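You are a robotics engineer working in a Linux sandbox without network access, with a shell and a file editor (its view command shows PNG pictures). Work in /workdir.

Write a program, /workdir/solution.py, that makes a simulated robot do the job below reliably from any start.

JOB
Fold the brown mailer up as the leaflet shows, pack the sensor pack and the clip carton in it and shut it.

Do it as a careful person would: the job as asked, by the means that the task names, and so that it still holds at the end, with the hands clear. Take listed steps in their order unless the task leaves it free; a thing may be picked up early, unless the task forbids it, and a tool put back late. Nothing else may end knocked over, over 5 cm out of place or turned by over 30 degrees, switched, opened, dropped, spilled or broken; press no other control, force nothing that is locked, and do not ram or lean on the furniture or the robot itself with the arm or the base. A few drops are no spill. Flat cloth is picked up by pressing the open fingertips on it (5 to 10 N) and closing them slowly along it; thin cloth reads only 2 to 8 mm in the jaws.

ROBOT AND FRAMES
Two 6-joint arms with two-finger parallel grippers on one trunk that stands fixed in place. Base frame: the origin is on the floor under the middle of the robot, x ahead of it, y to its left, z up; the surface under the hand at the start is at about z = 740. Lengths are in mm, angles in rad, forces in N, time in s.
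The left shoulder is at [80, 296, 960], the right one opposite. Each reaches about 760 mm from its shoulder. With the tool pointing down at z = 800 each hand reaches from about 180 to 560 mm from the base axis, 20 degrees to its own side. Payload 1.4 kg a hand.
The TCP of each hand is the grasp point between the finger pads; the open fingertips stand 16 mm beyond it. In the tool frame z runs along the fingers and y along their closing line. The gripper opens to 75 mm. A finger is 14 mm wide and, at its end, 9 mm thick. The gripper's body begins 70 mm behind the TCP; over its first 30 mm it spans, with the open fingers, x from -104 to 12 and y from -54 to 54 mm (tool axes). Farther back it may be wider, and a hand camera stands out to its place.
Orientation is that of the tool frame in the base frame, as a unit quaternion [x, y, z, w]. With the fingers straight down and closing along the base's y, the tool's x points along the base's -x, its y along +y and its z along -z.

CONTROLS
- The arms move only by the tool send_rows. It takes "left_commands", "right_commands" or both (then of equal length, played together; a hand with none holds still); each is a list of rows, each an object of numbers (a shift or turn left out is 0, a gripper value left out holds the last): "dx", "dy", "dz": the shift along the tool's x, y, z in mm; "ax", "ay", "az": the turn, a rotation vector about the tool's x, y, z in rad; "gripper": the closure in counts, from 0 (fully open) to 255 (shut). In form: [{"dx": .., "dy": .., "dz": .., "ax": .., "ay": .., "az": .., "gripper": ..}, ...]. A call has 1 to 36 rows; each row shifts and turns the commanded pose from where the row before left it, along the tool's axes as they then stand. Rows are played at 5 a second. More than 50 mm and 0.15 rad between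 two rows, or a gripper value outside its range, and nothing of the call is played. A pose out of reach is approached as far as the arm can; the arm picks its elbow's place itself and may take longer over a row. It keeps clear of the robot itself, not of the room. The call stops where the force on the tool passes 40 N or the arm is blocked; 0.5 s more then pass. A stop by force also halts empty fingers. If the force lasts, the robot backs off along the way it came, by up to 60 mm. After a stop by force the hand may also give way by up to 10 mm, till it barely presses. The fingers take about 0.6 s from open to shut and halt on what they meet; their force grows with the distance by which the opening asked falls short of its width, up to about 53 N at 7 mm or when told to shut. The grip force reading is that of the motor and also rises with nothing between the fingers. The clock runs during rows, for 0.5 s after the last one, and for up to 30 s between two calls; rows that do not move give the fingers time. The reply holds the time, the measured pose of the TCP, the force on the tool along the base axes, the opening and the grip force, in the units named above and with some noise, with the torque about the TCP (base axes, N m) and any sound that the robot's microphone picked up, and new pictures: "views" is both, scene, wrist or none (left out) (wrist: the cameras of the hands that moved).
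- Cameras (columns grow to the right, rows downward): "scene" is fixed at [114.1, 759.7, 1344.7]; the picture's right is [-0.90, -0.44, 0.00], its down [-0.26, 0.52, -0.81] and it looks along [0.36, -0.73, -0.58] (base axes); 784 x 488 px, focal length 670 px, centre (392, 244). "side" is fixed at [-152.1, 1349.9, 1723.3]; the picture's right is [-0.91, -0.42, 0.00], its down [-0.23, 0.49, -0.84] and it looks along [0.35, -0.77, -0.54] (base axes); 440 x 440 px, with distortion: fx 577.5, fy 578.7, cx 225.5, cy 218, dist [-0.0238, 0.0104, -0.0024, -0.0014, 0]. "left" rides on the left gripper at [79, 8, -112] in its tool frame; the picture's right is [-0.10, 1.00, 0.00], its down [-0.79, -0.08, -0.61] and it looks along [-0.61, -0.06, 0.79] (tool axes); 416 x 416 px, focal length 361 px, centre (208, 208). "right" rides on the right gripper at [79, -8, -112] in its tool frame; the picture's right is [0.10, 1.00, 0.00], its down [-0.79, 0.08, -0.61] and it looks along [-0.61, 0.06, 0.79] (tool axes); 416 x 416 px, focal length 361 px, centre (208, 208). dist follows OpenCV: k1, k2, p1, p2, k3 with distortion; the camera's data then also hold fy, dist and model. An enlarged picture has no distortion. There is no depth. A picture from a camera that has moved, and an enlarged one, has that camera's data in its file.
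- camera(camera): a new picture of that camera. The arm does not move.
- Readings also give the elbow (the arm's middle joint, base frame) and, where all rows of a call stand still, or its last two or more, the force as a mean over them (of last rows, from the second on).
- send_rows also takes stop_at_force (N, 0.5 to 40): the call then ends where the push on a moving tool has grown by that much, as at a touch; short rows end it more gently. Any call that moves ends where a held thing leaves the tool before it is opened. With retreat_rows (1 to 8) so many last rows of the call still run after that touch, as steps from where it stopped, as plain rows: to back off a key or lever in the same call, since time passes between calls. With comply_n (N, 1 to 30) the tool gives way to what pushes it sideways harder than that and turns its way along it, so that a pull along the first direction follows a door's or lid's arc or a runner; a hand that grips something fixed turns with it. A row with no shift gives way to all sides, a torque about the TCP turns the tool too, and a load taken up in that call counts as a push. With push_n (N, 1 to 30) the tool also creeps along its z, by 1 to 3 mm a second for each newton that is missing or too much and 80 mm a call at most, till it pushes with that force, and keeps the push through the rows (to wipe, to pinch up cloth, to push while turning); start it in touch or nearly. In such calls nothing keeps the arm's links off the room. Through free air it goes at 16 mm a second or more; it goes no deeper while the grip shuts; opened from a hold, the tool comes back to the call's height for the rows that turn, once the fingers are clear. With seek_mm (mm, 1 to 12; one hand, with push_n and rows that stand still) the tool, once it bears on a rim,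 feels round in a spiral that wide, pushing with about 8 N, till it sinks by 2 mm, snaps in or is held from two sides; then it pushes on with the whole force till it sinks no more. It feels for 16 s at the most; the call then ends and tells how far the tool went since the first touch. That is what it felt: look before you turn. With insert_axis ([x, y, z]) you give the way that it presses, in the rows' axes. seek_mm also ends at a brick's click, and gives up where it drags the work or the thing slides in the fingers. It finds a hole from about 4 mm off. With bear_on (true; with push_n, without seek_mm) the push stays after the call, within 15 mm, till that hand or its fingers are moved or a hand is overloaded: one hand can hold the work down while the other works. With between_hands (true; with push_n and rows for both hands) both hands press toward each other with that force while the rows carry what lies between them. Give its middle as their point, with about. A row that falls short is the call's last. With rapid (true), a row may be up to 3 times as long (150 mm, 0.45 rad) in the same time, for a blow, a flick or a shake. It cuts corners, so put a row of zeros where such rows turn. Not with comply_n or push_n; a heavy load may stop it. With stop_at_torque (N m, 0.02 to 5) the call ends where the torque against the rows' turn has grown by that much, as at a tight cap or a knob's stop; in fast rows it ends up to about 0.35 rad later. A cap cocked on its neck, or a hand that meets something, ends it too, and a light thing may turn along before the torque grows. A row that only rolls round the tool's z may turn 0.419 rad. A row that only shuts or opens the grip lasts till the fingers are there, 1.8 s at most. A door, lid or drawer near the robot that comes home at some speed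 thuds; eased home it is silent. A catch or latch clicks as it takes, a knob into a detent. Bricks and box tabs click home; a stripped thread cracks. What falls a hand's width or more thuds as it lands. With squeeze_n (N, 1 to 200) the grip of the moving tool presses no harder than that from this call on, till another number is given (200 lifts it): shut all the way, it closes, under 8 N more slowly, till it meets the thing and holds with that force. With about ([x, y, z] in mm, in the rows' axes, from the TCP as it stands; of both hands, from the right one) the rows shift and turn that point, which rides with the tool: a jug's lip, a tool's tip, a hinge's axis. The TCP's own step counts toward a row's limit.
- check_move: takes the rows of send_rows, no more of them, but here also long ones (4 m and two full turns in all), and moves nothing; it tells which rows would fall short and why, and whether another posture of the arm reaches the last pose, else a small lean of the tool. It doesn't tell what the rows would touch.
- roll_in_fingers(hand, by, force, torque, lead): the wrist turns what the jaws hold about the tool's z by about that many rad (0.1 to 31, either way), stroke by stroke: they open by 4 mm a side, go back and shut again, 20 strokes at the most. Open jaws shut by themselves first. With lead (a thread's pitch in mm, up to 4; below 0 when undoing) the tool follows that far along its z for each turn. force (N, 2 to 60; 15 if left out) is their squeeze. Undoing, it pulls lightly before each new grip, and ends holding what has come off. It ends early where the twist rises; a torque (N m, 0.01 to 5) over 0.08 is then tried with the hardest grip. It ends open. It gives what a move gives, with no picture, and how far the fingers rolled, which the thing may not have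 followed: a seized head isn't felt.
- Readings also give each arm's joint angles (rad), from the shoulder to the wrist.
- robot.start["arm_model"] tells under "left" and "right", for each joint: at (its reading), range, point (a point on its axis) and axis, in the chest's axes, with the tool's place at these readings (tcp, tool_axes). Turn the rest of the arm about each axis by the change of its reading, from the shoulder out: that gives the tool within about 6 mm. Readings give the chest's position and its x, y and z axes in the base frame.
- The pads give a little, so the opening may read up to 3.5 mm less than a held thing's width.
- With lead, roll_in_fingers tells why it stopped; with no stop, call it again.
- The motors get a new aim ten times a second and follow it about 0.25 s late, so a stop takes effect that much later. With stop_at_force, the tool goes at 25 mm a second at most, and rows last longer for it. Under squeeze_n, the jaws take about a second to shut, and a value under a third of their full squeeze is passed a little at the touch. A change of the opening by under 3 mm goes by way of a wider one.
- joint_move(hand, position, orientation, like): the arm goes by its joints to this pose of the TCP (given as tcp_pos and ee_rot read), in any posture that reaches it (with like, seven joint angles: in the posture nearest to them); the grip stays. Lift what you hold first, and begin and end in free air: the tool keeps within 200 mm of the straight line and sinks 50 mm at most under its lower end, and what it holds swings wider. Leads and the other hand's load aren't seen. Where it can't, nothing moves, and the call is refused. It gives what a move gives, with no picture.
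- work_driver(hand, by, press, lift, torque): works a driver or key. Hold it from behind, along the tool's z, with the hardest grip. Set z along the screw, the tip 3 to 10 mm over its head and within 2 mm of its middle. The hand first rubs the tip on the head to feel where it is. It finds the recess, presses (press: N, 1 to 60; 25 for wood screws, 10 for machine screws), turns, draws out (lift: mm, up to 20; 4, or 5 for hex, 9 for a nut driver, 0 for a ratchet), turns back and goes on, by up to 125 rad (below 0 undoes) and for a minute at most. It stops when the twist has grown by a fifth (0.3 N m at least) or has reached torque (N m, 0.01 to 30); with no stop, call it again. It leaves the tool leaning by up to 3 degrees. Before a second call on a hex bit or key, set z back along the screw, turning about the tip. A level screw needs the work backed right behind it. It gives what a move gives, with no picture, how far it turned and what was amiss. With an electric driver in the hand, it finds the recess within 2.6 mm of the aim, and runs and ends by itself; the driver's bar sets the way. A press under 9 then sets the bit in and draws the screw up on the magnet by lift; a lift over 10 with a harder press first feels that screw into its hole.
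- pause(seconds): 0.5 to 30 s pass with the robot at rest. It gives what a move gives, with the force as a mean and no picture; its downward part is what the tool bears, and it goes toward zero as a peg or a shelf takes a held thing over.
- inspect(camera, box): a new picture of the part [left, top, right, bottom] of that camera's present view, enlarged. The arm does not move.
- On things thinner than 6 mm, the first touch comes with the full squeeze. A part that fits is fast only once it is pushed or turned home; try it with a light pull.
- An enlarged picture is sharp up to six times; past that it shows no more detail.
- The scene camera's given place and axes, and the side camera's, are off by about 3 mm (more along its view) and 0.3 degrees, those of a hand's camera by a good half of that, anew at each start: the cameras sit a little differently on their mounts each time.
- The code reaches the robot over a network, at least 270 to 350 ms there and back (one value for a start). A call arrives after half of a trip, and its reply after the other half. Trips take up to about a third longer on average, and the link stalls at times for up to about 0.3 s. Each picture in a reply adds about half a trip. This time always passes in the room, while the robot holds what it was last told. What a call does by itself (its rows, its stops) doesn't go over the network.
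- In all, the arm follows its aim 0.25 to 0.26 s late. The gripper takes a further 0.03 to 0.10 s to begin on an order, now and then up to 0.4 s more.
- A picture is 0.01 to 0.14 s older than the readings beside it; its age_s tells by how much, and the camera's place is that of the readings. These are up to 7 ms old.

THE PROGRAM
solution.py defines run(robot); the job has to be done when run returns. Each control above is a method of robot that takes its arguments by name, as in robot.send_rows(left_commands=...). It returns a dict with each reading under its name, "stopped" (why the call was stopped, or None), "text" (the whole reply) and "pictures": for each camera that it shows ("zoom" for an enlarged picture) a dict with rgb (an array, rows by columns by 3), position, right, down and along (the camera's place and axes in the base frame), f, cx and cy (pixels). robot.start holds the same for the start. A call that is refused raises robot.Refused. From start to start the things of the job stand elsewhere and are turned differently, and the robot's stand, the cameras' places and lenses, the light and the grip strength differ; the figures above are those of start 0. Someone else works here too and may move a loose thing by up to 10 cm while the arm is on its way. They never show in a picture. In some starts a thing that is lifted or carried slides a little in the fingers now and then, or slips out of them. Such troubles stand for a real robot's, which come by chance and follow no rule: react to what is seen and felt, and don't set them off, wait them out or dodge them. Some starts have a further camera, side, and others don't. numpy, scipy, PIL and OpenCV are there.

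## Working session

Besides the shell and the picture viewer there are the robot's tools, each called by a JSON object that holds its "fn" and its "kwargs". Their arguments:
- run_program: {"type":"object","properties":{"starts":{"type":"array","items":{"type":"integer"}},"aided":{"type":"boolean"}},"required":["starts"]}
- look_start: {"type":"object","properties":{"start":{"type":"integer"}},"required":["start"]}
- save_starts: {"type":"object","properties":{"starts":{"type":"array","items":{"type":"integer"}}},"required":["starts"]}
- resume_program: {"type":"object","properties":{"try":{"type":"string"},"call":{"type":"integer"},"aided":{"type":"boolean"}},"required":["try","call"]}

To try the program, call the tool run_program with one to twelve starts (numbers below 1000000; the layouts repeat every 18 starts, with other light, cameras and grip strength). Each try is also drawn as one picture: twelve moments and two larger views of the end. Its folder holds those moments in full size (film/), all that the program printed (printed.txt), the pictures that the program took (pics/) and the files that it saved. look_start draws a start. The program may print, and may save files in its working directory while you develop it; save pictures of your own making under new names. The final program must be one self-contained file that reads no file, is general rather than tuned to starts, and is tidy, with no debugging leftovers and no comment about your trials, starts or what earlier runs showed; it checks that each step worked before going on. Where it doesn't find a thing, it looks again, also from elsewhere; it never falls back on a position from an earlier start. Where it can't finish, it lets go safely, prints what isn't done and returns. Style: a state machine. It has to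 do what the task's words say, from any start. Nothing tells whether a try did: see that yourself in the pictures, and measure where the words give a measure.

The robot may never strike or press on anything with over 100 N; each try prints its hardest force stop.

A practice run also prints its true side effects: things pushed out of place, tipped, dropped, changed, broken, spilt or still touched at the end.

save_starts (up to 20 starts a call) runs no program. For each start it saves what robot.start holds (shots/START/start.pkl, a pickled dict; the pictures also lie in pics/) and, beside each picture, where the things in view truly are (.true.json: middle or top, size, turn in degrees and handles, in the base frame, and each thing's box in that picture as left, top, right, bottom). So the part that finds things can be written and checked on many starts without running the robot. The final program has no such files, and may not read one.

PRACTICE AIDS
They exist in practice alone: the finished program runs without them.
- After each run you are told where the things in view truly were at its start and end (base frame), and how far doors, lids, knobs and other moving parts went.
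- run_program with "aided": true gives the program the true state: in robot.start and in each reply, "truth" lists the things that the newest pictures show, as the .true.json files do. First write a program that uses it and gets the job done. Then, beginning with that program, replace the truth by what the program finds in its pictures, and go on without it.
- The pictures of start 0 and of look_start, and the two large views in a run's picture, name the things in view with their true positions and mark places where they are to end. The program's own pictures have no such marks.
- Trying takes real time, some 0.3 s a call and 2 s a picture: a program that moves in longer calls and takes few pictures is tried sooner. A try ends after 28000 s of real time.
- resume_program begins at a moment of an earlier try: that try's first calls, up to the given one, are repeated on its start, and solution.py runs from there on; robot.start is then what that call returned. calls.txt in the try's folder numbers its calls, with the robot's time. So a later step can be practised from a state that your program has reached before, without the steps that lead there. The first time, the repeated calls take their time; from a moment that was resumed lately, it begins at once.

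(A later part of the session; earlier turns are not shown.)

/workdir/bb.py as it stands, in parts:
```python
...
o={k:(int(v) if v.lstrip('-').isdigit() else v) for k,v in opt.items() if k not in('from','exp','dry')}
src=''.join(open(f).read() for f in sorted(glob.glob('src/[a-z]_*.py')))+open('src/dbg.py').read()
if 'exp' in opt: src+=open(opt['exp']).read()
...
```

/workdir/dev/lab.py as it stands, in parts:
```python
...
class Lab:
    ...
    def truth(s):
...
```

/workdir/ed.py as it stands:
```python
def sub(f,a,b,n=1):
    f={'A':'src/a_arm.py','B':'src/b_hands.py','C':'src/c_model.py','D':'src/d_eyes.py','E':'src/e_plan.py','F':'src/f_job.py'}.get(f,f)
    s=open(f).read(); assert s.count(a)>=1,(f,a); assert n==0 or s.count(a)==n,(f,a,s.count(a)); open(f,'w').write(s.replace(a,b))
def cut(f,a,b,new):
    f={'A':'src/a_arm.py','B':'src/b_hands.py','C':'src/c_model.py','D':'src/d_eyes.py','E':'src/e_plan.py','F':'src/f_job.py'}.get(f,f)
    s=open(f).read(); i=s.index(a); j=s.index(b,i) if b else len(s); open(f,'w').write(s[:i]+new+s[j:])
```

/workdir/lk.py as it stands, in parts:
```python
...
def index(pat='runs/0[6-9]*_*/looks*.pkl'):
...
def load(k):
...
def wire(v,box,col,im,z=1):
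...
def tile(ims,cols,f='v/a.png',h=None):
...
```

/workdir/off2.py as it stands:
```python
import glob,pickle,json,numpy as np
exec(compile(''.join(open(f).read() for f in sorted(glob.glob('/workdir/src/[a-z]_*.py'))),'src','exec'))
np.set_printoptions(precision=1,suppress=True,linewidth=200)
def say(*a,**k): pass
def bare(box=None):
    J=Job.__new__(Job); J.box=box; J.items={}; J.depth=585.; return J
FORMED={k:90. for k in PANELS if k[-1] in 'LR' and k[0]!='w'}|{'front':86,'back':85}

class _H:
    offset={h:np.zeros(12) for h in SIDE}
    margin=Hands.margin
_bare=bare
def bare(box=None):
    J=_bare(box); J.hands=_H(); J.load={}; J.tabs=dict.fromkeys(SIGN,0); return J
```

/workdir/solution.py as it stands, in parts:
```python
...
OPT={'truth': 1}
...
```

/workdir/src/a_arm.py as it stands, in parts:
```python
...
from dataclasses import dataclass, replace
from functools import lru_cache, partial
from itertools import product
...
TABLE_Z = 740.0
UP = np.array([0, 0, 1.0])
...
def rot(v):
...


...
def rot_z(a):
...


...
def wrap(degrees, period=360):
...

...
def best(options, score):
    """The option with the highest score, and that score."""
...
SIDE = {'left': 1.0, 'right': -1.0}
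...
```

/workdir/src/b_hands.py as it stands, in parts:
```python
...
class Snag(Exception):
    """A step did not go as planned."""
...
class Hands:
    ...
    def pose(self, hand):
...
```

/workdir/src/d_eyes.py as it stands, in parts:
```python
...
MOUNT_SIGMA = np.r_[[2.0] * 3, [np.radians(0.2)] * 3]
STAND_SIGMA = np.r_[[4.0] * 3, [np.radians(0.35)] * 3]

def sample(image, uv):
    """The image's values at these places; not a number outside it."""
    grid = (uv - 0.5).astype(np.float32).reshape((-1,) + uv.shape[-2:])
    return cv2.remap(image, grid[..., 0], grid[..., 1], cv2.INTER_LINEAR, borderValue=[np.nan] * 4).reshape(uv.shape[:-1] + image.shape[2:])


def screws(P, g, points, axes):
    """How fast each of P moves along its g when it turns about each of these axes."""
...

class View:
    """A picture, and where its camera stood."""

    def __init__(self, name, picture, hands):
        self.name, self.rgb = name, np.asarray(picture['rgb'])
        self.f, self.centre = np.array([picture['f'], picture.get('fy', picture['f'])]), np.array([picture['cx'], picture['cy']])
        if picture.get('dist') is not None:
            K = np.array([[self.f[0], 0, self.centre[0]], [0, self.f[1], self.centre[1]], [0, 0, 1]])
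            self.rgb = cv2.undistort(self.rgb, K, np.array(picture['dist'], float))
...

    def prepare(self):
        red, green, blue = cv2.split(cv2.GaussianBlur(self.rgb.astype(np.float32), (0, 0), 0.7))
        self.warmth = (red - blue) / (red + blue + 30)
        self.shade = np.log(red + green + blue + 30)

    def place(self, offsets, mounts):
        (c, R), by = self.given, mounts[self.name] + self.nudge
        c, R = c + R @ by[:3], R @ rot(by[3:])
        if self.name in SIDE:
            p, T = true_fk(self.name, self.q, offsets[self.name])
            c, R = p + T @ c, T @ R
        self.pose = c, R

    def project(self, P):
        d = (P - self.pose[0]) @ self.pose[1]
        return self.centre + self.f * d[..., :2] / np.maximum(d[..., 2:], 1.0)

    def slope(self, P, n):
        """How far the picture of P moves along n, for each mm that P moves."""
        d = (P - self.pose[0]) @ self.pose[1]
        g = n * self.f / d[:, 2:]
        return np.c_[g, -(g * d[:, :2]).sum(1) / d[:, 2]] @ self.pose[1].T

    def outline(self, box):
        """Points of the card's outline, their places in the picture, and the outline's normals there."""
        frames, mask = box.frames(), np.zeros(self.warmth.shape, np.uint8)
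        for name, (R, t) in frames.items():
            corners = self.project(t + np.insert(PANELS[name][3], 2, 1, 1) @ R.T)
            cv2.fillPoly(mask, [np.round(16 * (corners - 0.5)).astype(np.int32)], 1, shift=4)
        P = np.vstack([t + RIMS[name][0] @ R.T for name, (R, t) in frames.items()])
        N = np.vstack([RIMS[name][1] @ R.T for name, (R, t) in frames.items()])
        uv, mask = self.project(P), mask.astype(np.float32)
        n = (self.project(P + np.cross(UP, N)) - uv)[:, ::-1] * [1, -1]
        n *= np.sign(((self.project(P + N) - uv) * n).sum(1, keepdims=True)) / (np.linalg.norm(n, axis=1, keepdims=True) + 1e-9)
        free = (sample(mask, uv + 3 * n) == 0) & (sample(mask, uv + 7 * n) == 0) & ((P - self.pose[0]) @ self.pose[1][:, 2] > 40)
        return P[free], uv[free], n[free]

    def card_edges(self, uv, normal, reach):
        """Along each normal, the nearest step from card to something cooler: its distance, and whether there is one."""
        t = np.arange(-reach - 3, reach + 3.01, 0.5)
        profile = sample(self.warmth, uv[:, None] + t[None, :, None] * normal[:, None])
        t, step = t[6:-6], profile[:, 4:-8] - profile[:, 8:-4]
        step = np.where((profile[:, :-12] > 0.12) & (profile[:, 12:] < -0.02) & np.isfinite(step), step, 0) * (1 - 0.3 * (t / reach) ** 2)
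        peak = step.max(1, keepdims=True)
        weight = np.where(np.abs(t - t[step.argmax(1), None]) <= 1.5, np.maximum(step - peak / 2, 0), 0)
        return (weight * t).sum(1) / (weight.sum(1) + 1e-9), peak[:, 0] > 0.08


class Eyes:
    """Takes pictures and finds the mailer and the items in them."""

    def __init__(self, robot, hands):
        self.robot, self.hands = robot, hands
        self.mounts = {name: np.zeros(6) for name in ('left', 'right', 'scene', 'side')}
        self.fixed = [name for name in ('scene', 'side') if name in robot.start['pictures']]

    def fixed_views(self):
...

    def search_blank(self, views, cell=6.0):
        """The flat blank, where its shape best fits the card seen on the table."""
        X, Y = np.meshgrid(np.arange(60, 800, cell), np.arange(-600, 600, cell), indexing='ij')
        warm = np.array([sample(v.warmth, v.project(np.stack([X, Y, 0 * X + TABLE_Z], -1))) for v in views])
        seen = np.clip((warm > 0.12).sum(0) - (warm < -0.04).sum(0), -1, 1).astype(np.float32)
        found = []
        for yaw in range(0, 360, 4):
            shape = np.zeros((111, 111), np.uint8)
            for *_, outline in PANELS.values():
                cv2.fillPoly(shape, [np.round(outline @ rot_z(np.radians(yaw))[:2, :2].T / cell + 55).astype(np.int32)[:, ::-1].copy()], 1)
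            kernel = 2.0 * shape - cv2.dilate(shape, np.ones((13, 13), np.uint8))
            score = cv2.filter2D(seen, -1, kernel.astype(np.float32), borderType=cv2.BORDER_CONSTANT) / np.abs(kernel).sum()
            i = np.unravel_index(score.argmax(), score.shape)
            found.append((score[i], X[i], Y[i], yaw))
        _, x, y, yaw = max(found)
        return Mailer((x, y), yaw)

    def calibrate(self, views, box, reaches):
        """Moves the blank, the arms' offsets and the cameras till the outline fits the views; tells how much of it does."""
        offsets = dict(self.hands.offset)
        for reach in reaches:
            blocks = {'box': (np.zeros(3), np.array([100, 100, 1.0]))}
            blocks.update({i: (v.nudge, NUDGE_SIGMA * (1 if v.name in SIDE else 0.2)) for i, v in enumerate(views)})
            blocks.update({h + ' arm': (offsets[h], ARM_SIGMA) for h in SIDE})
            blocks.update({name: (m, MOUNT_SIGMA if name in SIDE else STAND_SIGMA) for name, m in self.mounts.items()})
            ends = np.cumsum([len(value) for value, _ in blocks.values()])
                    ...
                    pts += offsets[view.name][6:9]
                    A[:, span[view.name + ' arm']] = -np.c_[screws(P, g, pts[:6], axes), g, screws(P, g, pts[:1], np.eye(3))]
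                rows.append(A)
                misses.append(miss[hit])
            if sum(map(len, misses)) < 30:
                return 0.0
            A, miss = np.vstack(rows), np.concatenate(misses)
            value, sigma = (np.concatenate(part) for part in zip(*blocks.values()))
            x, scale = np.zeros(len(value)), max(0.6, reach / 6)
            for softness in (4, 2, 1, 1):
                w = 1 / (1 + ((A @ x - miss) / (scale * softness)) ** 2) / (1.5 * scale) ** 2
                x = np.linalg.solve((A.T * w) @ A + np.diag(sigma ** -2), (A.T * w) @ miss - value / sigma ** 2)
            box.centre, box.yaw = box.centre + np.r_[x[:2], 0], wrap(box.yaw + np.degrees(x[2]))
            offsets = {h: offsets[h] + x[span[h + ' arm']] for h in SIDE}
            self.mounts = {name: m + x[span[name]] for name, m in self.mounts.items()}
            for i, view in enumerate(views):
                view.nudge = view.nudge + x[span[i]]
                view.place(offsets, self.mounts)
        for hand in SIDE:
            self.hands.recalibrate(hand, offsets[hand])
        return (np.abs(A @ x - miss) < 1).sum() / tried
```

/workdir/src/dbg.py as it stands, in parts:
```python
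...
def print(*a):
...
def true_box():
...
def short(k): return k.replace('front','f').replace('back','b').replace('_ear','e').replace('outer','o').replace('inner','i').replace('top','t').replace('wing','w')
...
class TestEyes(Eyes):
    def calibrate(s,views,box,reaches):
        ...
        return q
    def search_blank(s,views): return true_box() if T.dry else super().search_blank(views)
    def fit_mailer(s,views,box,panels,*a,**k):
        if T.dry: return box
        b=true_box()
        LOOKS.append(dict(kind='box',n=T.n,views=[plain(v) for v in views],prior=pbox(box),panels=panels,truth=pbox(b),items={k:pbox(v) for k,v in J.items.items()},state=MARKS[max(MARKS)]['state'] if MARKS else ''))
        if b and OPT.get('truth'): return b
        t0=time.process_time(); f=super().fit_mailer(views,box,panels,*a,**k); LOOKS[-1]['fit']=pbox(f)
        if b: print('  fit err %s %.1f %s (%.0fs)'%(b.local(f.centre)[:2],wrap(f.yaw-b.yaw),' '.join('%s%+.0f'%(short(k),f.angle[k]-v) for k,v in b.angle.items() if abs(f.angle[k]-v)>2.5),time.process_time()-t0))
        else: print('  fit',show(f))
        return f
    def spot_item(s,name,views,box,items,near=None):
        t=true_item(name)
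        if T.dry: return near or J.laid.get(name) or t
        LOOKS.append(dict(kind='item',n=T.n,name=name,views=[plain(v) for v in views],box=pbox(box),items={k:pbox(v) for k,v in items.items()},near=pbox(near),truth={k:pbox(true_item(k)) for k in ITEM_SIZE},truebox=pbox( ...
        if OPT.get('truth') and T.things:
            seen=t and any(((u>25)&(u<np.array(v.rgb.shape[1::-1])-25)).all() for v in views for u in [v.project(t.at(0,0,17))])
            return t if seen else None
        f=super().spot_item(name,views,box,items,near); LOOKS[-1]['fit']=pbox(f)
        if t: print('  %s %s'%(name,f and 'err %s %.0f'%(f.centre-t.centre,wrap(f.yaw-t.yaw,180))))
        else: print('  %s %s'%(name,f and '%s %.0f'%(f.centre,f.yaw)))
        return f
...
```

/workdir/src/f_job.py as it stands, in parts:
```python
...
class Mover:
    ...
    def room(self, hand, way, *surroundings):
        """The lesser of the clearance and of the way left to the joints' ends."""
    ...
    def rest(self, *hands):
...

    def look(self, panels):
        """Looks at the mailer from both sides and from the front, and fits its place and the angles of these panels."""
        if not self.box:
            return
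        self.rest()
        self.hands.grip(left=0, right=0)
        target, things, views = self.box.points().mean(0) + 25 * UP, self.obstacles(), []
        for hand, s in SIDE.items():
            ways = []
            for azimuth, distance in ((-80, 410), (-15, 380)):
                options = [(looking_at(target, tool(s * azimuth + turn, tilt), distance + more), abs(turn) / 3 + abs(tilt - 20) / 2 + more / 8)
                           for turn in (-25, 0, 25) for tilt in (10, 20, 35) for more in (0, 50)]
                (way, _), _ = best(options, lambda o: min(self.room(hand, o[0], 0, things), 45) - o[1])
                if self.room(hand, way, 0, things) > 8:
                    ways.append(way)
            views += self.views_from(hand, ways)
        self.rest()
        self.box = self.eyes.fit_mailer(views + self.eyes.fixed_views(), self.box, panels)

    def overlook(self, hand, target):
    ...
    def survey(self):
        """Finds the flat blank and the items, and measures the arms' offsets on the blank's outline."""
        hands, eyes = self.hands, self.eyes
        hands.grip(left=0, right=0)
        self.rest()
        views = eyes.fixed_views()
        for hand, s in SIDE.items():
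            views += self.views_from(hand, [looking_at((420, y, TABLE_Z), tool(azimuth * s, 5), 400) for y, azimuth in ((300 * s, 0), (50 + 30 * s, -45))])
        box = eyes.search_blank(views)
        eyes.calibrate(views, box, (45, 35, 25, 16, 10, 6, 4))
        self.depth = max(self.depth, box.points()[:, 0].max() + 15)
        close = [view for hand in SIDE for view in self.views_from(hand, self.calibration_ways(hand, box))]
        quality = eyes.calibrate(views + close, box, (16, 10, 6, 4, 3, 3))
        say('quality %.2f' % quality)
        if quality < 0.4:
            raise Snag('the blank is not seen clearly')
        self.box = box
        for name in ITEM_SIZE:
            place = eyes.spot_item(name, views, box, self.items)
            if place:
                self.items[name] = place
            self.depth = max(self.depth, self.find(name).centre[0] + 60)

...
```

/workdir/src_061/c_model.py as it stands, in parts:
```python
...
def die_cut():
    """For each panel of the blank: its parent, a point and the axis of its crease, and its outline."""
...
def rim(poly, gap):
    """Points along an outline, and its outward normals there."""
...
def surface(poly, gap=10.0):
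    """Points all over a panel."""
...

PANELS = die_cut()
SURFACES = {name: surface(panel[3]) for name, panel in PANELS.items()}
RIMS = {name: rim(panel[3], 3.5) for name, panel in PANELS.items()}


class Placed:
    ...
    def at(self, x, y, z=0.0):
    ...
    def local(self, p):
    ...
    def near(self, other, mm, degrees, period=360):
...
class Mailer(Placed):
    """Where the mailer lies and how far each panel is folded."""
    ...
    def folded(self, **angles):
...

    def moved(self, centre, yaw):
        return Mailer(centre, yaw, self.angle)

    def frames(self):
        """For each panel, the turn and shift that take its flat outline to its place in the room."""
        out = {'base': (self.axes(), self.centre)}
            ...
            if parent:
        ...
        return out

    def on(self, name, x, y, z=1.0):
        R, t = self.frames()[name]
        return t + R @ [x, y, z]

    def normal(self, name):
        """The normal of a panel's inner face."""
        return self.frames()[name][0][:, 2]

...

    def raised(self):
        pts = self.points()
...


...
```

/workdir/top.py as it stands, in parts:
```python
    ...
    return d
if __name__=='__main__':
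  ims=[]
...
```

View /workdir/v/a.png

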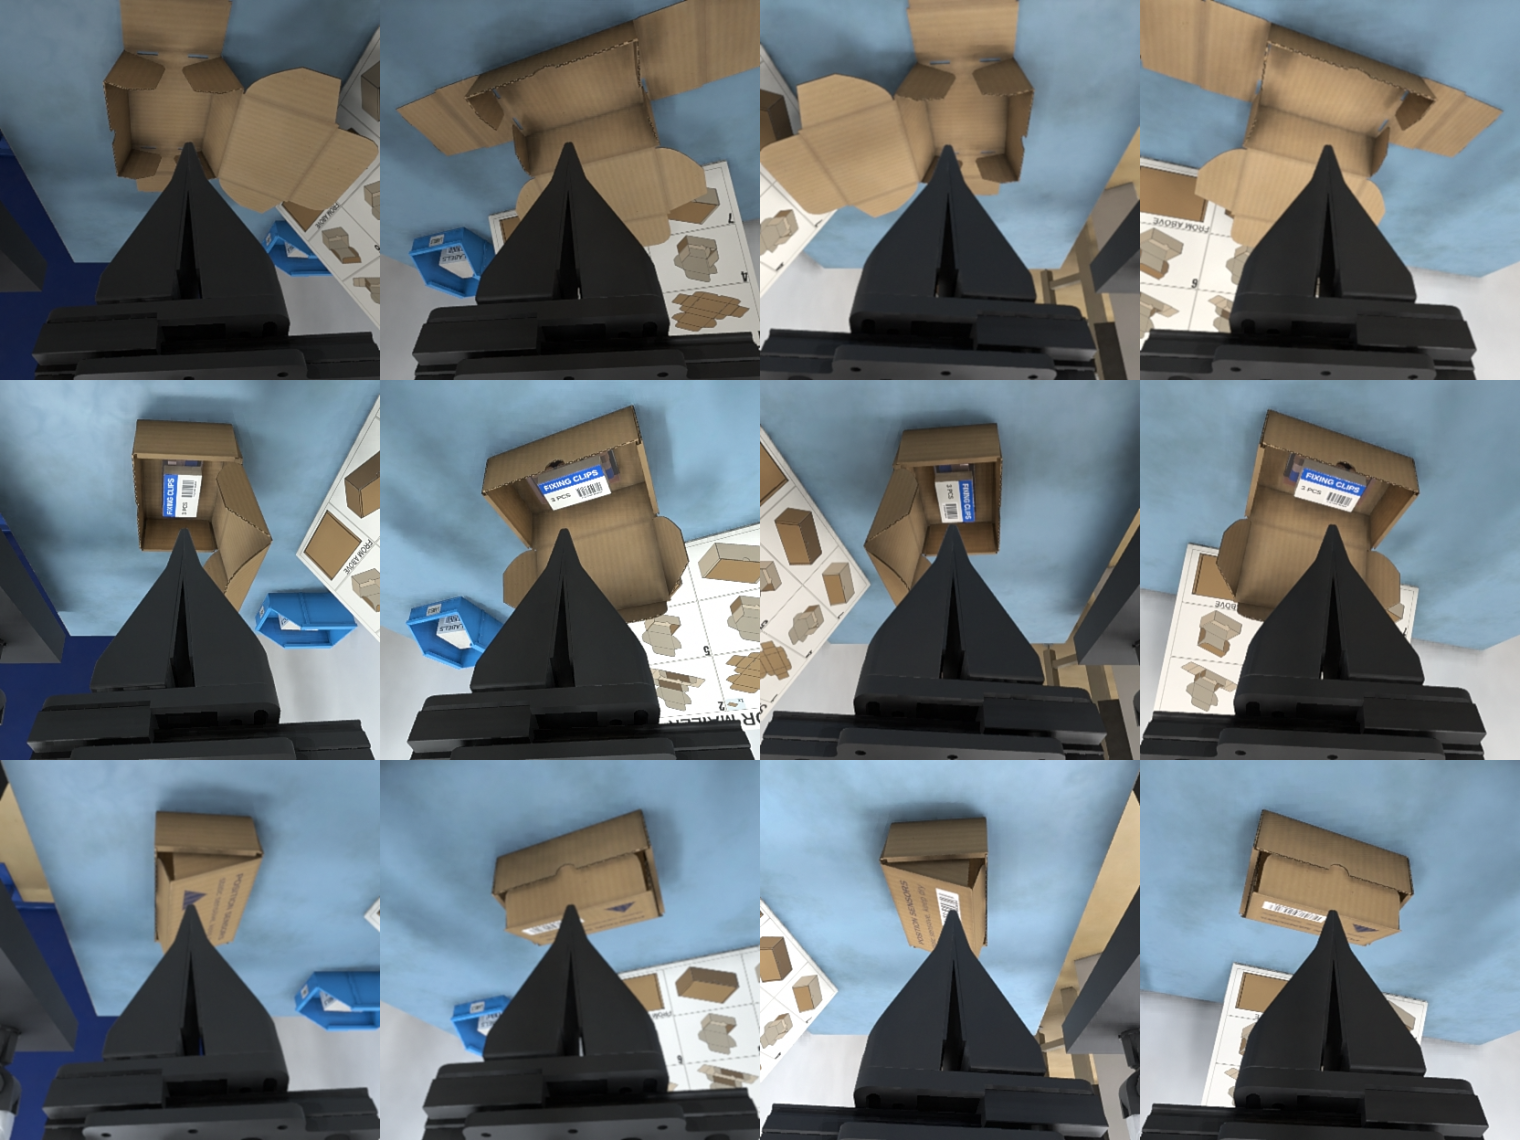

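```bash
cd /workdir; python3 - <<'E'
from ed import *
sub('C','''PANELS = die_cut()
SURFACES = {name: surface(panel[3]) for name, panel in PANELS.items()}
RIMS = {name: rim(panel[3], 3.5) for name, panel in PANELS.items()}
''','''def panel_map():
    """A picture of the flat blank, a pixel to the mm, that holds each panel's number."""
    picture = np.full((600, 600), -1, np.int32)
    for number, (*_, outline) in enumerate(PANELS.values()):
        cv2.fillPoly(picture, [np.round(outline[:, ::-1] + 300).astype(np.int32)], number)
    return picture


def panel_at(x, y):
    return PANEL_MAP[np.clip(x + 300.5, 0, 599).astype(int), np.clip(y + 300.5, 0, 599).astype(int)]


def branch(name):
    """A panel and all that hang on it."""
    return [name] + [panel for child, (parent, *_) in PANELS.items() if parent == name for panel in branch(child)]


def on_crease(name, pts):
    _, hinge, axis, outline = PANELS[name]
    along, across = (pts - hinge) @ axis, (pts - hinge) @ np.cross(UP, axis)
    span = (outline - hinge[:2]) @ axis[:2]
    return (np.abs(across) < 0.1) & (span.min() < along) & (along < span.max())


@lru_cache
def panel_edges(name, flat):
    """Points and directions of the edges that a panel shows: all but its own crease and those of the flat panels on it."""
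    pts, normals = RIMS[name]
    shown = ~np.any([on_crease(panel, pts) for panel in flat + (name,) * (name != 'base')] + [np.zeros(len(pts), bool)], 0)
    return pts[shown], np.cross(UP, normals[shown])


PANELS = die_cut()
PANEL_MAP = panel_map()
SURFACES = {name: surface(panel[3]) for name, panel in PANELS.items()}
RIMS = {name: rim(panel[3], 3.5) for name, panel in PANELS.items()}
''')
sub('C','''    def moved(self, centre, yaw):''','''    def bend(self, name):
        """A panel's angle; for an inner wall, together with that of the narrow top strip on which it hangs."""
        return self.angle[name] + (self.angle[PANELS[name][0]] if name.startswith('inner') else 0)

    def bent(self, name, angle):
        if not name.startswith('inner'):
            return self.folded(**{name: angle})
        top = min(0.8 * angle, 88)
        return self.folded(**{PANELS[name][0]: top, name: angle - top})

    def moved(self, centre, yaw):''')
sub('C','''    def raised(self):''','''    def edges(self, name):
        return panel_edges(name, tuple(child for child, (parent, *_) in PANELS.items() if parent == name and abs(self.angle[child]) < 20))

    def raised(self):''')
cut('D','    def prepare(self):','    def place(self','''    def prepare(self):
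        red, green, blue = cv2.split(cv2.GaussianBlur(self.rgb.astype(np.float32), (0, 0), 0.7))
        self.warmth, self.light = (red - blue) / (red + blue + 30), (red + green + blue) / 3
        dark = cv2.morphologyEx(((self.light < 60) & (self.warmth < 0.1)).astype(np.uint8), cv2.MORPH_OPEN, np.ones((5, 5)))
        self.clear = 1 - cv2.dilate(dark, np.ones((9, 9))).astype(np.float32)
        self.card = np.clip((self.warmth - 0.06) / 0.1, -1, 1) * self.clear

    @cached_property
    def contrast(self):
        """The squares and the product of the picture's slopes across and down, of brightness and of warmth together."""
        slopes = [(cv2.Sobel(c, -1, 1, 0, scale=1 / 8), cv2.Sobel(c, -1, 0, 1, scale=1 / 8)) for c in (np.log(self.light + 10), 2 * self.warmth)]
        return cv2.GaussianBlur(sum(cv2.merge([x * x, x * y, y * y]) for x, y in slopes), (0, 0), 1.1)

    def edge_strength(self, uv, n):
        """How strong an edge with normal n passes these places; not a number where the view is blocked."""
        xx, xy, yy = np.moveaxis(sample(self.contrast, uv), -1, 0)
        across = np.maximum(xx * n[..., 0] ** 2 + 2 * xy * n[..., 0] * n[..., 1] + yy * n[..., 1] ** 2, 0)
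        return np.where(sample(self.clear, uv) > 0.5, np.sqrt(across) - np.sqrt(np.maximum(xx + yy - across, 0)), np.nan)

    def normals(self, P, T):
        """The places of edge points in the picture, the edge's normals there, and its length there for each mm."""
        uv = self.project(P)
        n = (self.project(P + T) - uv)[..., ::-1] * [1, -1]
        length = np.linalg.norm(n, axis=-1)
        return uv, n / (length[..., None] + 1e-9), length

    def unhidden(self, P, frames):
        """Which of these points none of these panels hides."""
        seen = np.ones(P.shape[:-1], bool)
        for number, name in enumerate(PANELS):
            if name in frames:
                R, t = frames[name]
                p, c = (P - t) @ R - UP, (self.pose[0] - t) @ R - UP
                behind = seen & (p[..., 2] * np.sign(c[2]) < -1)
                hit = p[behind] + (c - p[behind]) * (p[behind][:, 2:] / (p[behind][:, 2:] - c[2]))
                seen[behind] = panel_at(hit[:, 0], hit[:, 1]) != number
        return seen

''')
sub('A','from functools import lru_cache, partial','from functools import cached_property, lru_cache, partial')
sub('D','''    grid = (uv - 0.5).astype(np.float32).reshape((-1,) + uv.shape[-2:])
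''','''    grid = (uv - 0.5).astype(np.float32).reshape((-1,) + uv.shape[-2:])
    if not grid.size:
        return np.zeros(uv.shape[:-1] + image.shape[2:])
''')
cut('D','        P = np.vstack([t + RIMS[name][0]','    def card_edges','''        P = np.vstack([t + RIMS[name][0] @ R.T for name, (R, t) in frames.items()])
        T = np.vstack([np.cross(UP, RIMS[name][1]) @ R.T for name, (R, t) in frames.items()])
        (uv, n, _), mask = self.normals(P, T), mask.astype(np.float32)
        n *= np.sign(sample(mask, uv - 3 * n) - sample(mask, uv + 3 * n))[:, None]
        free = (sample(mask, uv - 3 * n) > 0) & (sample(mask, uv + 3 * n) == 0) & (sample(mask, uv + 7 * n) == 0)
        free &= (P - self.pose[0]) @ self.pose[1][:, 2] > 40
        return P[free], uv[free], n[free]

''')
sub('D','''class View:''','''def robust_fit(A, miss, value, sigma, scale):
    """The change of some values that best explains the misses, keeping the values within about sigma of zero."""
    x = np.zeros(len(value))
    for softness in (4, 2, 1, 1):
        w = 1 / (1 + ((A @ x - miss) / (scale * softness)) ** 2) / (1.5 * scale) ** 2
        x = np.linalg.solve((A.T * w) @ A + np.diag(sigma ** -2), (A.T * w) @ miss - value / sigma ** 2)
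    return x


class View:''')
cut('D','            x, scale = np.zeros(len(value))','            box.centre, box.yaw =','''            x = robust_fit(A, miss, value, sigma, max(0.6, reach / 6))
''')
sub('D','''class Eyes:''','''def outline_match(views, box):
    """From 0 to 1: how much of the outline that should be in sight parts card from something else."""
    steps = []
    for view in views:
        _, uv, n = view.outline(box)
        within, beyond = sample(view.card, uv - 3 * n), sample(view.card, uv + 3 * n)
        steps.append(((within - beyond) / 2)[np.abs(within * beyond) > 0])
    return np.concatenate(steps).sum() / (sum(map(len, steps)) + 100)


def slide_to_outline(views, box, step, count):
    """The mailer at the best of the places near by, `count` steps (mm) to each side and as many turns."""
    grid = np.arange(-count, count + 1)
    moves = np.array(list(product(step * grid, step * grid, step / 170 * grid)))
    score = -0.02 * np.linalg.norm(moves * [1, 1, 100], axis=1)
    for view in views:
        P, uv, n = (part[::3] for part in view.outline(box))
        slopes = np.stack([view.slope(P, np.tile(axis, (len(P), 1))) for axis in np.eye(2)], -1)
        flow = np.stack([slopes[:, 0], slopes[:, 1], np.einsum('nk,nkj->nj', np.cross(UP, P - box.centre), slopes)])
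        places, card = (uv + np.tensordot(moves, flow, 1)).astype(np.float32), cv2.GaussianBlur(view.card, (0, 0), step / 4)
        n = ((1 + step / 2) * n).astype(np.float32)
        score += np.nansum(sample(card, places - n) - sample(card, places + n), 1)
    x, y, turn = moves[score.argmax()]
    return box.moved(box.centre + [x, y, 0], box.yaw + np.degrees(turn))


def swing_to_edges(views, box, name, expected):
    """The mailer with one panel at the angle where the pictures best show it."""
    low, high = next(span for kind, span in ANGLE_RANGES.items() if kind in name)
    angles, frames = np.arange(low, high, 2.0), box.frames()
    parts = [name] + [child for child in branch(name)[1:] if name in ('front', 'back') and 'ear' in child and abs(box.angle[child]) < 30]
    others = {panel: frame for panel, frame in frames.items() if panel not in branch(name)}
    shapes = [box.bent(name, a).frames(parts) for a in angles]

    def placed(flat, shifted=True):
        return np.array([np.vstack([shifted * shape[part][1] + flat(part) @ shape[part][0].T for part in parts]) for shape in shapes])

    P, T = placed(lambda part: box.edges(part)[0]), placed(lambda part: box.edges(part)[1], False)
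    S = placed(lambda part: SURFACES[part][::3])
    score = -PRIOR_PULL * np.sqrt(np.abs(angles - expected) + 4) - 5 * np.maximum(TABLE_Z - 4 - S[..., 2].min(1), 0)
    for view in views:
        uv, n, length = view.normals(P, T)
        strength = np.maximum(view.edge_strength(uv, n), 0)
        score += np.nansum((strength / (strength + HALF_EDGE) - EDGE_COST) * np.minimum(length, 1) * view.unhidden(P, others), 1)
        score += VETO * np.nansum(np.minimum(sample(view.card, view.project(S)), 0) * view.unhidden(S, others), 1)
    return box.bent(name, angles[score.argmax()])


def snap_to_edges(views, box, panels, reaches):
    """Moves the mailer, these panels and, by a hair, the cameras, till the edges lie on those in the pictures."""
    start, count = box, 3 + len(panels)
    shifts = np.zeros((len(views), 2))
    for reach in reaches:
        frames, rows, misses, t = box.frames(), [], [], np.arange(-reach, reach + 0.01, 0.5)
        P, T = (np.vstack([(1 - k) * frames[name][1] + box.edges(name)[k] @ frames[name][0].T for name in PANELS]) for k in (0, 1))
        owner = np.concatenate([[name] * len(box.edges(name)[0]) for name in PANELS])
        moving = np.array([np.full(len(P), True)] + [np.isin(owner, branch(name)) for name in panels]).T
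        hinges = np.array([box.centre] + [box.on(name, *PANELS[name][1]) for name in panels])
        axes = np.array([UP] + [frames[name][0] @ PANELS[name][2] for name in panels])
        for i, view in enumerate(views):
            uv, n, length = view.normals(P, T)
            profile = view.edge_strength((uv + shifts[i])[:, None] + t[:, None] * n[:, None], n[:, None])
            peak = profile.max(1, keepdims=True)
            weight = np.maximum(profile - 0.6 * peak, 0)
            hit = view.unhidden(P, frames) & (peak[:, 0] > HALF_EDGE) & (length > 0.25) & (np.maximum(weight[:, 0], weight[:, -1]) < 0.3 * peak[:, 0])
            g = view.slope(P[hit], n[hit])
            A = np.zeros((len(g), count + shifts.size))
            A[:, :count] = np.c_[g[:, :2], np.radians(screws(P[hit], g, hinges, axes)) * moving[hit]]
            A[:, count + 2 * i:count + 2 * i + 2] = n[hit]
            rows.append(A)
            misses.append(weight[hit] @ t / weight[hit].sum(1))
        value = np.r_[0, 0, 0, [box.bend(name) - start.bend(name) for name in panels], shifts.ravel()]
        x = robust_fit(np.vstack(rows), np.concatenate(misses), value, np.r_[5, 5, 3, [2.0] * len(panels), [0.3] * shifts.size], reach / 4)
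        box, shifts = box.moved(box.centre + np.r_[x[:2], 0], box.yaw + x[2]), shifts + x[count:].reshape(-1, 2)
        for name, change in zip(panels, x[3:]):
            box = box.bent(name, box.bend(name) + change)
    return box


class Eyes:''')
sub('D','''STAND_SIGMA =''','''ANGLE_RANGES = {'ear': (-44, 136), 'front': (-4, 116), 'back': (-4, 106), 'lid': (-70, 108), 'tuck': (-20, 116),
                'wing': (-20, 116), 'outer': (-4, 96), 'inner': (-6, 190)}
HALF_EDGE, EDGE_COST, VETO, PRIOR_PULL = 0.02, 0.3, 1.0, 1.5
STAND_SIGMA =''')
open('src/d_eyes.py','a').write('''    def fit_mailer(self, views, box, panels):
        """The mailer as the views show it, given where it should be and which panels may have moved."""
        panels = [name for name in PANELS if name in panels and not name.startswith('top')]

        def settle(found):
            found = slide_to_outline(views, slide_to_outline(views, found, 7, 5), 2.5, 3)
            for _ in range(2):
                for name in panels:
                    found = swing_to_edges(views, found, name, box.bend(name))
                found = snap_to_edges(views, slide_to_outline(views, found, 2, 2), panels, (5, 4, 3))
            return found

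        return settle(box)


''')
s=open('src/d_eyes.py').read().replace("/ tried\n\n\n    def fit","/ tried\n\n    def fit"); open('src/d_eyes.py','w').write(s)
cut('C','    def frames(self):','    def on(self','''    def frames(self, names=PANELS):
        """For these panels, the turn and shift that take the flat outline to its place in the room."""
        @lru_cache
        def frame(name):
            parent, hinge, axis, _ = PANELS[name]
            if not parent:
                return self.axes(), self.centre
            (R, t), turn = frame(parent), rot(axis * np.radians(self.angle[name]))
            return R @ turn, t + R @ (hinge - turn @ hinge)

        return {name: frame(name) for name in names}

''')
sub('C',"R, t = self.frames()[name]","R, t = self.frames([name])[name]")
sub('C',"return self.frames()[name][0][:, 2]","return self.frames([name])[name][0][:, 2]")
E
cat > ev.py <<'E'
"""ev.py PATTERN [every] [k=v]: fits stored box looks, prints the bad ones and stats"""
exec(open('/workdir/lk.py').read())
import re,collections,multiprocessing as mp
cv2.setNumThreads(1)
args=[a for a in sys.argv[1:] if '=' not in a]
for a in sys.argv[1:]:
    if '=' in a: exec(a)
I=index(); keys=[k for k,v in I.items() if v[0]=='box' and v[2] and re.search(args[0],k+' '+v[1])][::int(args[1]) if len(args)>1 else 1]
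sh=lambda k:k.replace('front','f').replace('back','b').replace('_ear','e').replace('outer','o').replace('inner','i').replace('wing','w')
def one(k):
    l=load(k); t0=time.process_time(); f=Eyes.fit_mailer(Eyes.__new__(Eyes),l['views'],l['prior'],l['panels']); dt=time.process_time()-t0; b=l['truth']
    return k,dt,b.local(f.centre)[:2],wrap(f.yaw-b.yaw),{n:(l['prior'].bend(n),f.bend(n),b.bend(n)) for n in l['panels'] if n[:3]!='top'},outline_match(l['views'],f),outline_match(l['views'],b)
if __name__=='__main__':
    with mp.Pool(2) as p: R=p.map(one,keys,1)
    E=collections.defaultdict(list); bad=[]
    for k,dt,d,y,A,q,qt in R:
        for n,(p,f,t) in A.items(): E[sh(n).rstrip('LR')].append(f-t)
        w=' '.join('%s %.0f>%.0f/%.0f'%(sh(n),*v) for n,v in A.items() if abs(v[1]-v[2])>globals().get('TOL',5))
        if w or np.abs(d).max()>6 or abs(y)>2: bad.append('%s %s: %s %.1f q%.2f/%.2f %s'%(k,I[k][1],d.round(),y,q,qt,w))
    print(len(R),'looks %.1fs'%np.mean([r[1] for r in R]),'bad',len(bad),'q',np.percentile([r[5] for r in R],[0,5,50]).round(2).tolist(),'pos',np.percentile([np.linalg.norm(r[2]) for r in R],[50,90]),' '.join('%s %.1f/%.1f'%(n,np.median(v),np.percentile(np.abs(v),90)) for n,v in E.items()))
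    print('\n'.join(bad[:globals().get('N',25)]))
E
export OMP_NUM_THREADS=1 OPENBLAS_NUM_THREADS=1; time python3 ev.py '^62_(7|17)@' 2>&1 | tail -30
```

```text
multiprocessing.pool.RemoteTraceback: 
"""
Traceback (most recent call last):
  File "/workdir/ev.py", line 12, in one
    return k,dt,b.local(f.centre)[:2],wrap(f.yaw-b.yaw),{n:(l['prior'].bend(n),f.bend(n),b.bend(n)) for n in l['panels'] if n[:3]!='top'},outline_match(l['views'],f),outline_match(l['views'],b)
                                                                                                                                                                      ~~~~~~~~~~~~~^^^^^^^^^^^^^^
  File "src", line 654, in outline_match
  File "src", line 530, in sample
ValueError: cannot reshape array of size 0 into shape (0,2)
"""

The above exception was the direct cause of the following exception:

Traceback (most recent call last):
  File "/workdir/ev.py", line 14, in <module>
    with mp.Pool(2) as p: R=p.map(one,keys,1)
                            ~~~~~^^^^^^^^^^^^
ValueError: cannot reshape array of size 0 into shape (0,2)
real	0m19.259s
user	0m35.635s
sys	0m0.782s
```

```bash
cd /workdir; python3 - <<'E'
from ed import *
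sub('D','''    grid = (uv - 0.5).astype(np.float32).reshape((-1,) + uv.shape[-2:])
    if not grid.size:
        return np.zeros(uv.shape[:-1] + image.shape[2:])
''','''    if not uv.size:
        return np.zeros(uv.shape[:-1] + image.shape[2:])
    grid = (uv - 0.5).astype(np.float32).reshape((-1,) + uv.shape[-2:])
''')
E
export OMP_NUM_THREADS=1 OPENBLAS_NUM_THREADS=1; time python3 ev.py '^62_(7|17)@' 2>&1 | tail -30
```

```text
53 looks 0.6s bad 3 q [0.01, 0.79, 0.87] pos [0.9 1.4] f 0.4/0.7 b 0.2/0.5 lid 0.1/0.7 tuck -0.6/3.6 be 0.1/0.3 fe 0.4/0.8 o 0.4/1.0 i -1.3/3.9 w 0.4/2.2
62_17@485 roll side R: [-0. -1.] 0.4 q0.86/0.84 iR 180>187/180
62_17@585 pack sensor pack: [ 138. -326.] -101.0 q0.02/0.79 lid -40>-61/-45
62_7@618 pack sensor pack: [ 177. -296.] -100.1 q0.01/0.63 lid -41>-59/-45
real	0m17.821s
user	0m33.434s
sys	0m0.955s
```

```bash
cd /workdir; python3 - <<'E'
from ed import *
cut('D','    def search_blank(self','    def calibrate(self','')
sub('D','def slide_to_outline(','''def search_table(views, box, cell=6.0):
    """Places all over the table where the mailer's sections at some heights best fit the card that the views show there."""
    X, Y = np.meshgrid(np.arange(60, 800, cell), np.arange(-600, 600, cell), indexing='ij')
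    points, layers, found = box.local(np.vstack([t + surface(PANELS[name][3], 4) @ R.T for name, (R, t) in box.frames().items()])), [], []
    for z in (0, 30, 55, 100, 140):
        section = points[np.abs(points[:, 2] - z) < 4]
        if len(section):
            card = np.array([sample(v.card, v.project(np.stack([X, Y, 0 * X + TABLE_Z + z], -1))) for v in views])
            layers.append((z, section, np.clip((card > 0.6).sum(0) - 2 * (card < -0.9).sum(0), -2, 1).astype(np.float32)))
    for yaw in range(0, 360, 4):
        score = 0
        for z, section, seen in layers:
            shape = np.zeros((111, 111), np.float32)
            shape[tuple(np.round(section @ rot_z(np.radians(yaw)).T / cell + 55).astype(int).T[:2])] = 1
            kernel = 2 * shape if z else 2 * shape - cv2.dilate(shape, np.ones((13, 13)))
            score = score + cv2.filter2D(seen, -1, kernel, borderType=cv2.BORDER_CONSTANT)
        i = np.unravel_index(score.argmax(), score.shape)
        found.append((score[i], X[i], Y[i], yaw))
    places = []
    for _, x, y, yaw in sorted(found, reverse=True):
        if not any(box.moved((x, y), yaw).near(place, 60, 30) for place in places):
            places.append(box.moved((x, y), yaw))
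    return places[:3]


def slide_to_outline(''')
sub('D','''        return settle(box)
''','''        found = settle(box)
        if outline_match(views, found) < 0.65:
            others = map(settle, search_table(views, box))
            found, _ = best([found, *others], lambda f: outline_match(views, f) - abs(wrap(f.yaw - box.yaw)) / 2000)
        return found, outline_match(views, found)
''')
sub('F','box = eyes.search_blank(views)','box = search_table(views, Mailer((0, 0), 0))[0]')
sub('F','''        self.rest()
        self.box = self.eyes.fit_mailer(views + self.eyes.fixed_views(), self.box, panels)
''','''        self.rest()
        return views + self.eyes.fixed_views()

    def look(self, panels):
        """Fits the mailer's place and the angles of these panels; if it is not where it should be, looks again where it seems to be."""
        for _ in range(3 * bool(self.box)):
            found, match = self.eyes.fit_mailer(self.views_of_mailer(), self.box, panels)
            if match > 0.5 and found.near(self.box, 45, 20):
                self.box = found
                return
            panels = set(panels) | {'front', 'back', 'lid', 'tuck'}
            self.box = found if match > 0.3 else self.box
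        if self.box and match < 0.5:
            raise Snag('the mailer is not seen clearly')
''')
sub('F','''    def look(self, panels):
        """Looks at the mailer from both sides and from the front, and fits its place and the angles of these panels."""
        if not self.box:
            return
''','''    def views_of_mailer(self):
        """Pictures from both sides, from the front and from the fixed cameras."""
''')
sub('src/dbg.py',"    def search_blank(s,views): return true_box() if T.dry else super().search_blank(views)\n","")
sub('src/dbg.py',"if T.dry: return box\n","if T.dry: return box,1\n")
sub('src/dbg.py',"if b and OPT.get('truth'): return b\n","if b and OPT.get('truth'): return b,1\n")
sub('src/dbg.py',"f=super().fit_mailer(views,box,panels,*a,**k);","f,q=super().fit_mailer(views,box,panels,*a,**k);")
cut('src/dbg.py',"        if b: print('  fit err","    def spot_item","""        w=b and ' '.join('%s%+.0f'%(short(k),f.bend(k)-b.bend(k)) for k in PANELS if abs(f.bend(k)-b.bend(k))>4.5 and k[:3]!='top')
        if q<.7 or b and (w or not f.near(b,4,1.5)): print('  fit q%.2f'%q,b and 'err %s %.1f %s'%(b.local(f.centre)[:2],wrap(f.yaw-b.yaw),w))
        return f,q
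""")
sub('ev.py',"f=Eyes.fit_mailer(","f,_=Eyes.fit_mailer(")
E
export OMP_NUM_THREADS=1 OPENBLAS_NUM_THREADS=1; time python3 ev.py '^6[12]_' TOL=7.5 N=60 2>&1 | cut -c1-170 | tail -62
```

```text
463 looks 1.0s bad 36 q [0.12, 0.4, 0.83] pos [0.8 1.6] f 0.3/1.1 b 0.2/1.8 lid 0.1/5.9 tuck -0.5/3.8 be 0.1/0.6 fe 0.4/1.2 o 0.5/6.8 i -1.0/7.8 w 0.4/1.6
61_1@300 lean lid back: [1. 1.] -0.0 q0.65/0.79 b 85>72/83 lid -44>-27/-43
61_1@581 roll side R: [-370. -117.] -179.8 q0.32/0.01 oR 90>-4/90 iR 180>188/180 f 87>104/82 lid -46>-10/-43
61_1@618 roll side R: [-394.  413.] 16.4 q0.23/-0.00 oR 90>66/44 iR 180>187/111 b 82>12/73 lid -43>104/-13
61_10@546 fold ears L: [  9. 527.] 56.1 q0.35/0.06 f 74>55/74 feL 68>2/68
61_10@563 fold ears L: [  2. 530.] 56.4 q0.28/0.02 f 74>54/74
61_11@502 roll side R: [-477.  -47.] -179.7 q0.21/-0.02 oR 90>0/90 iR 180>188/180 f 87>114/82 b 83>90/82 lid -47>14/-45
61_13@307 fold front wall: [-1.  0.] 0.3 q0.48/0.61 lid -44>-34/-44
61_13@489 roll side R: [ 29. 124.] 178.2 q0.12/0.00 oR 0>1/40 iR 19>150/39 f 87>105/75 b 83>50/76 lid -46>-8/-44
61_13@512 fold ears L: [ 279. -119.] 169.6 q0.25/0.02 f 75>108/76 feL 68>30/69
61_15@559 roll side R: [-428.  416.] 7.9 q0.14/-0.03 oR 90>20/90 f 87>110/82 b 83>45/82
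61_16@537 roll side R: [-212.  441.] 5.2 q0.18/-0.02 iR 180>190/180 b 83>73/82
61_16@574 roll side R: [-225.  499.] -2.7 q0.14/-0.03 oR 90>94/51 iR 180>180/110 b 82>92/72 lid -42>103/-40
61_16@587 square walls L: [-239.  497.] 2.8 q0.13/0.04 lid -40>110/-40 feL 84>116/84
61_16@600 square walls L: [-240.  499.] 3.1 q0.14/0.04 lid -40>1/-40 beL 80>117/80 feL 84>32/84
61_2@276 lean lid back: [ 1. -0.] -0.5 q0.55/0.61 lid -44>-30/-42
61_2@506 roll side R: [-470.  -54.] -179.7 q0.22/-0.01 oR 90>80/90 iR 180>188/180 f 87>118/82 lid -46>13/-43
61_3@335 fold front wall: [-0. -1.] 0.1 q0.36/0.74 lid -42>91/-42
61_8@297 fold front wall: [-0.  1.] 0.2 q0.40/0.67 lid -44>108/-44
61_8@319 carry to pack: [-0.  0.] -0.0 q0.43/0.81 lid -44>103/-44
61_8@372 fold ears R: [-1. -0.] -179.8 q0.53/0.78 f 87>116/73 lid -43>104/-45 beR 86>-0/80 feR 86>26/87
61_8@425 square walls R: [-0.  0.] 179.5 q0.66/0.79 lid -45>103/-46 beR 80>86/76
61_8@499 roll side R: [-224.  507.] 2.9 q0.27/0.01 f 88>91/82 b 83>-3/82 lid -46>94/-44
62_12@335 lean lid back: [ 0. -1.] -0.4 q0.73/0.79 b 85>75/83 lid -44>-31/-43
62_14@329 carry to pack: [-444.  295.] 93.3 q0.31/0.11 b 81>94/70 lid -44>-41/-50
62_14@530 roll side R: [-1. -1.] -0.0 q0.35/0.82 lid -51>87/-50
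62_14@594 roll side L: [-1. -1.] 180.0 q0.54/0.82 lid -50>90/-46
62_14@630 pack sensor pack: [-0.  5.] 0.6 q0.40/0.41 lid -46>-60/-51
62_17@585 pack sensor pack: [-1. -1.] 0.8 q0.78/0.79 lid -40>-55/-45
62_18@596 pack sensor pack: [-1. -2.] -0.4 q0.65/0.75 lid -41>-50/-42
62_6@265 fold back wall: [0. 1.] 0.3 q0.45/0.59 lid 0>103/-0 tuck 0>15/0
62_6@323 fold front wall: [-0.  0.] -179.0 q0.37/0.58 lid -43>98/-43
62_6@597 pack sensor pack: [-347.  456.] -176.2 q0.22/0.41 
62_6@643 pack sensor pack: [-120.  385.] -2.7 q0.13/0.02 lid -44>103/-34
62_6@667 pack sensor pack: [-332.  260.] -164.6 q0.16/0.01 lid -34>-40/54
62_6@682 carry to pack: [-148. -281.] 19.3 q0.21/0.00 b 91>101/91
62_7@618 pack sensor pack: [ 1. -2.] 0.4 q0.57/0.63 lid -41>-6/-45
real	4m7.338s
user	8m3.560s
sys	0m3.363s
```

```bash
cd /workdir; cat > sv.py <<'E'
"""sv.py KEY... : views with truth (green) wire, and card map"""
exec(open('/workdir/lk.py').read())
ims=[]
for k in sys.argv[1:]:
    l=load(k); b=l['truth'] if l['kind']=='box' else l['truebox']
    for v in l['views'][:6]:
        im=v.rgb.copy(); im[(v.card<-.5)]=im[(v.card<-.5)]//2+np.uint8([0,0,100]); im[v.clear==0]//=2
        wire(v,b,(0,255,0),im)
        if v.name not in SIDE:
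            u=np.clip(v.project(b.at(0,50,40)),160,np.array(im.shape[1::-1])-160).astype(int); im=im[u[1]-160:u[1]+160,u[0]-160:u[0]+160]
        ims.append(cv2.resize(im,(250,250),interpolation=cv2.INTER_AREA))
    ims+=[ims[-1]*0]*(6-len(l['views'][:6]))
tile(ims,6)
E
python3 sv.py 61_8@297 61_1@300 62_14@530
```

```text
(no output)
```

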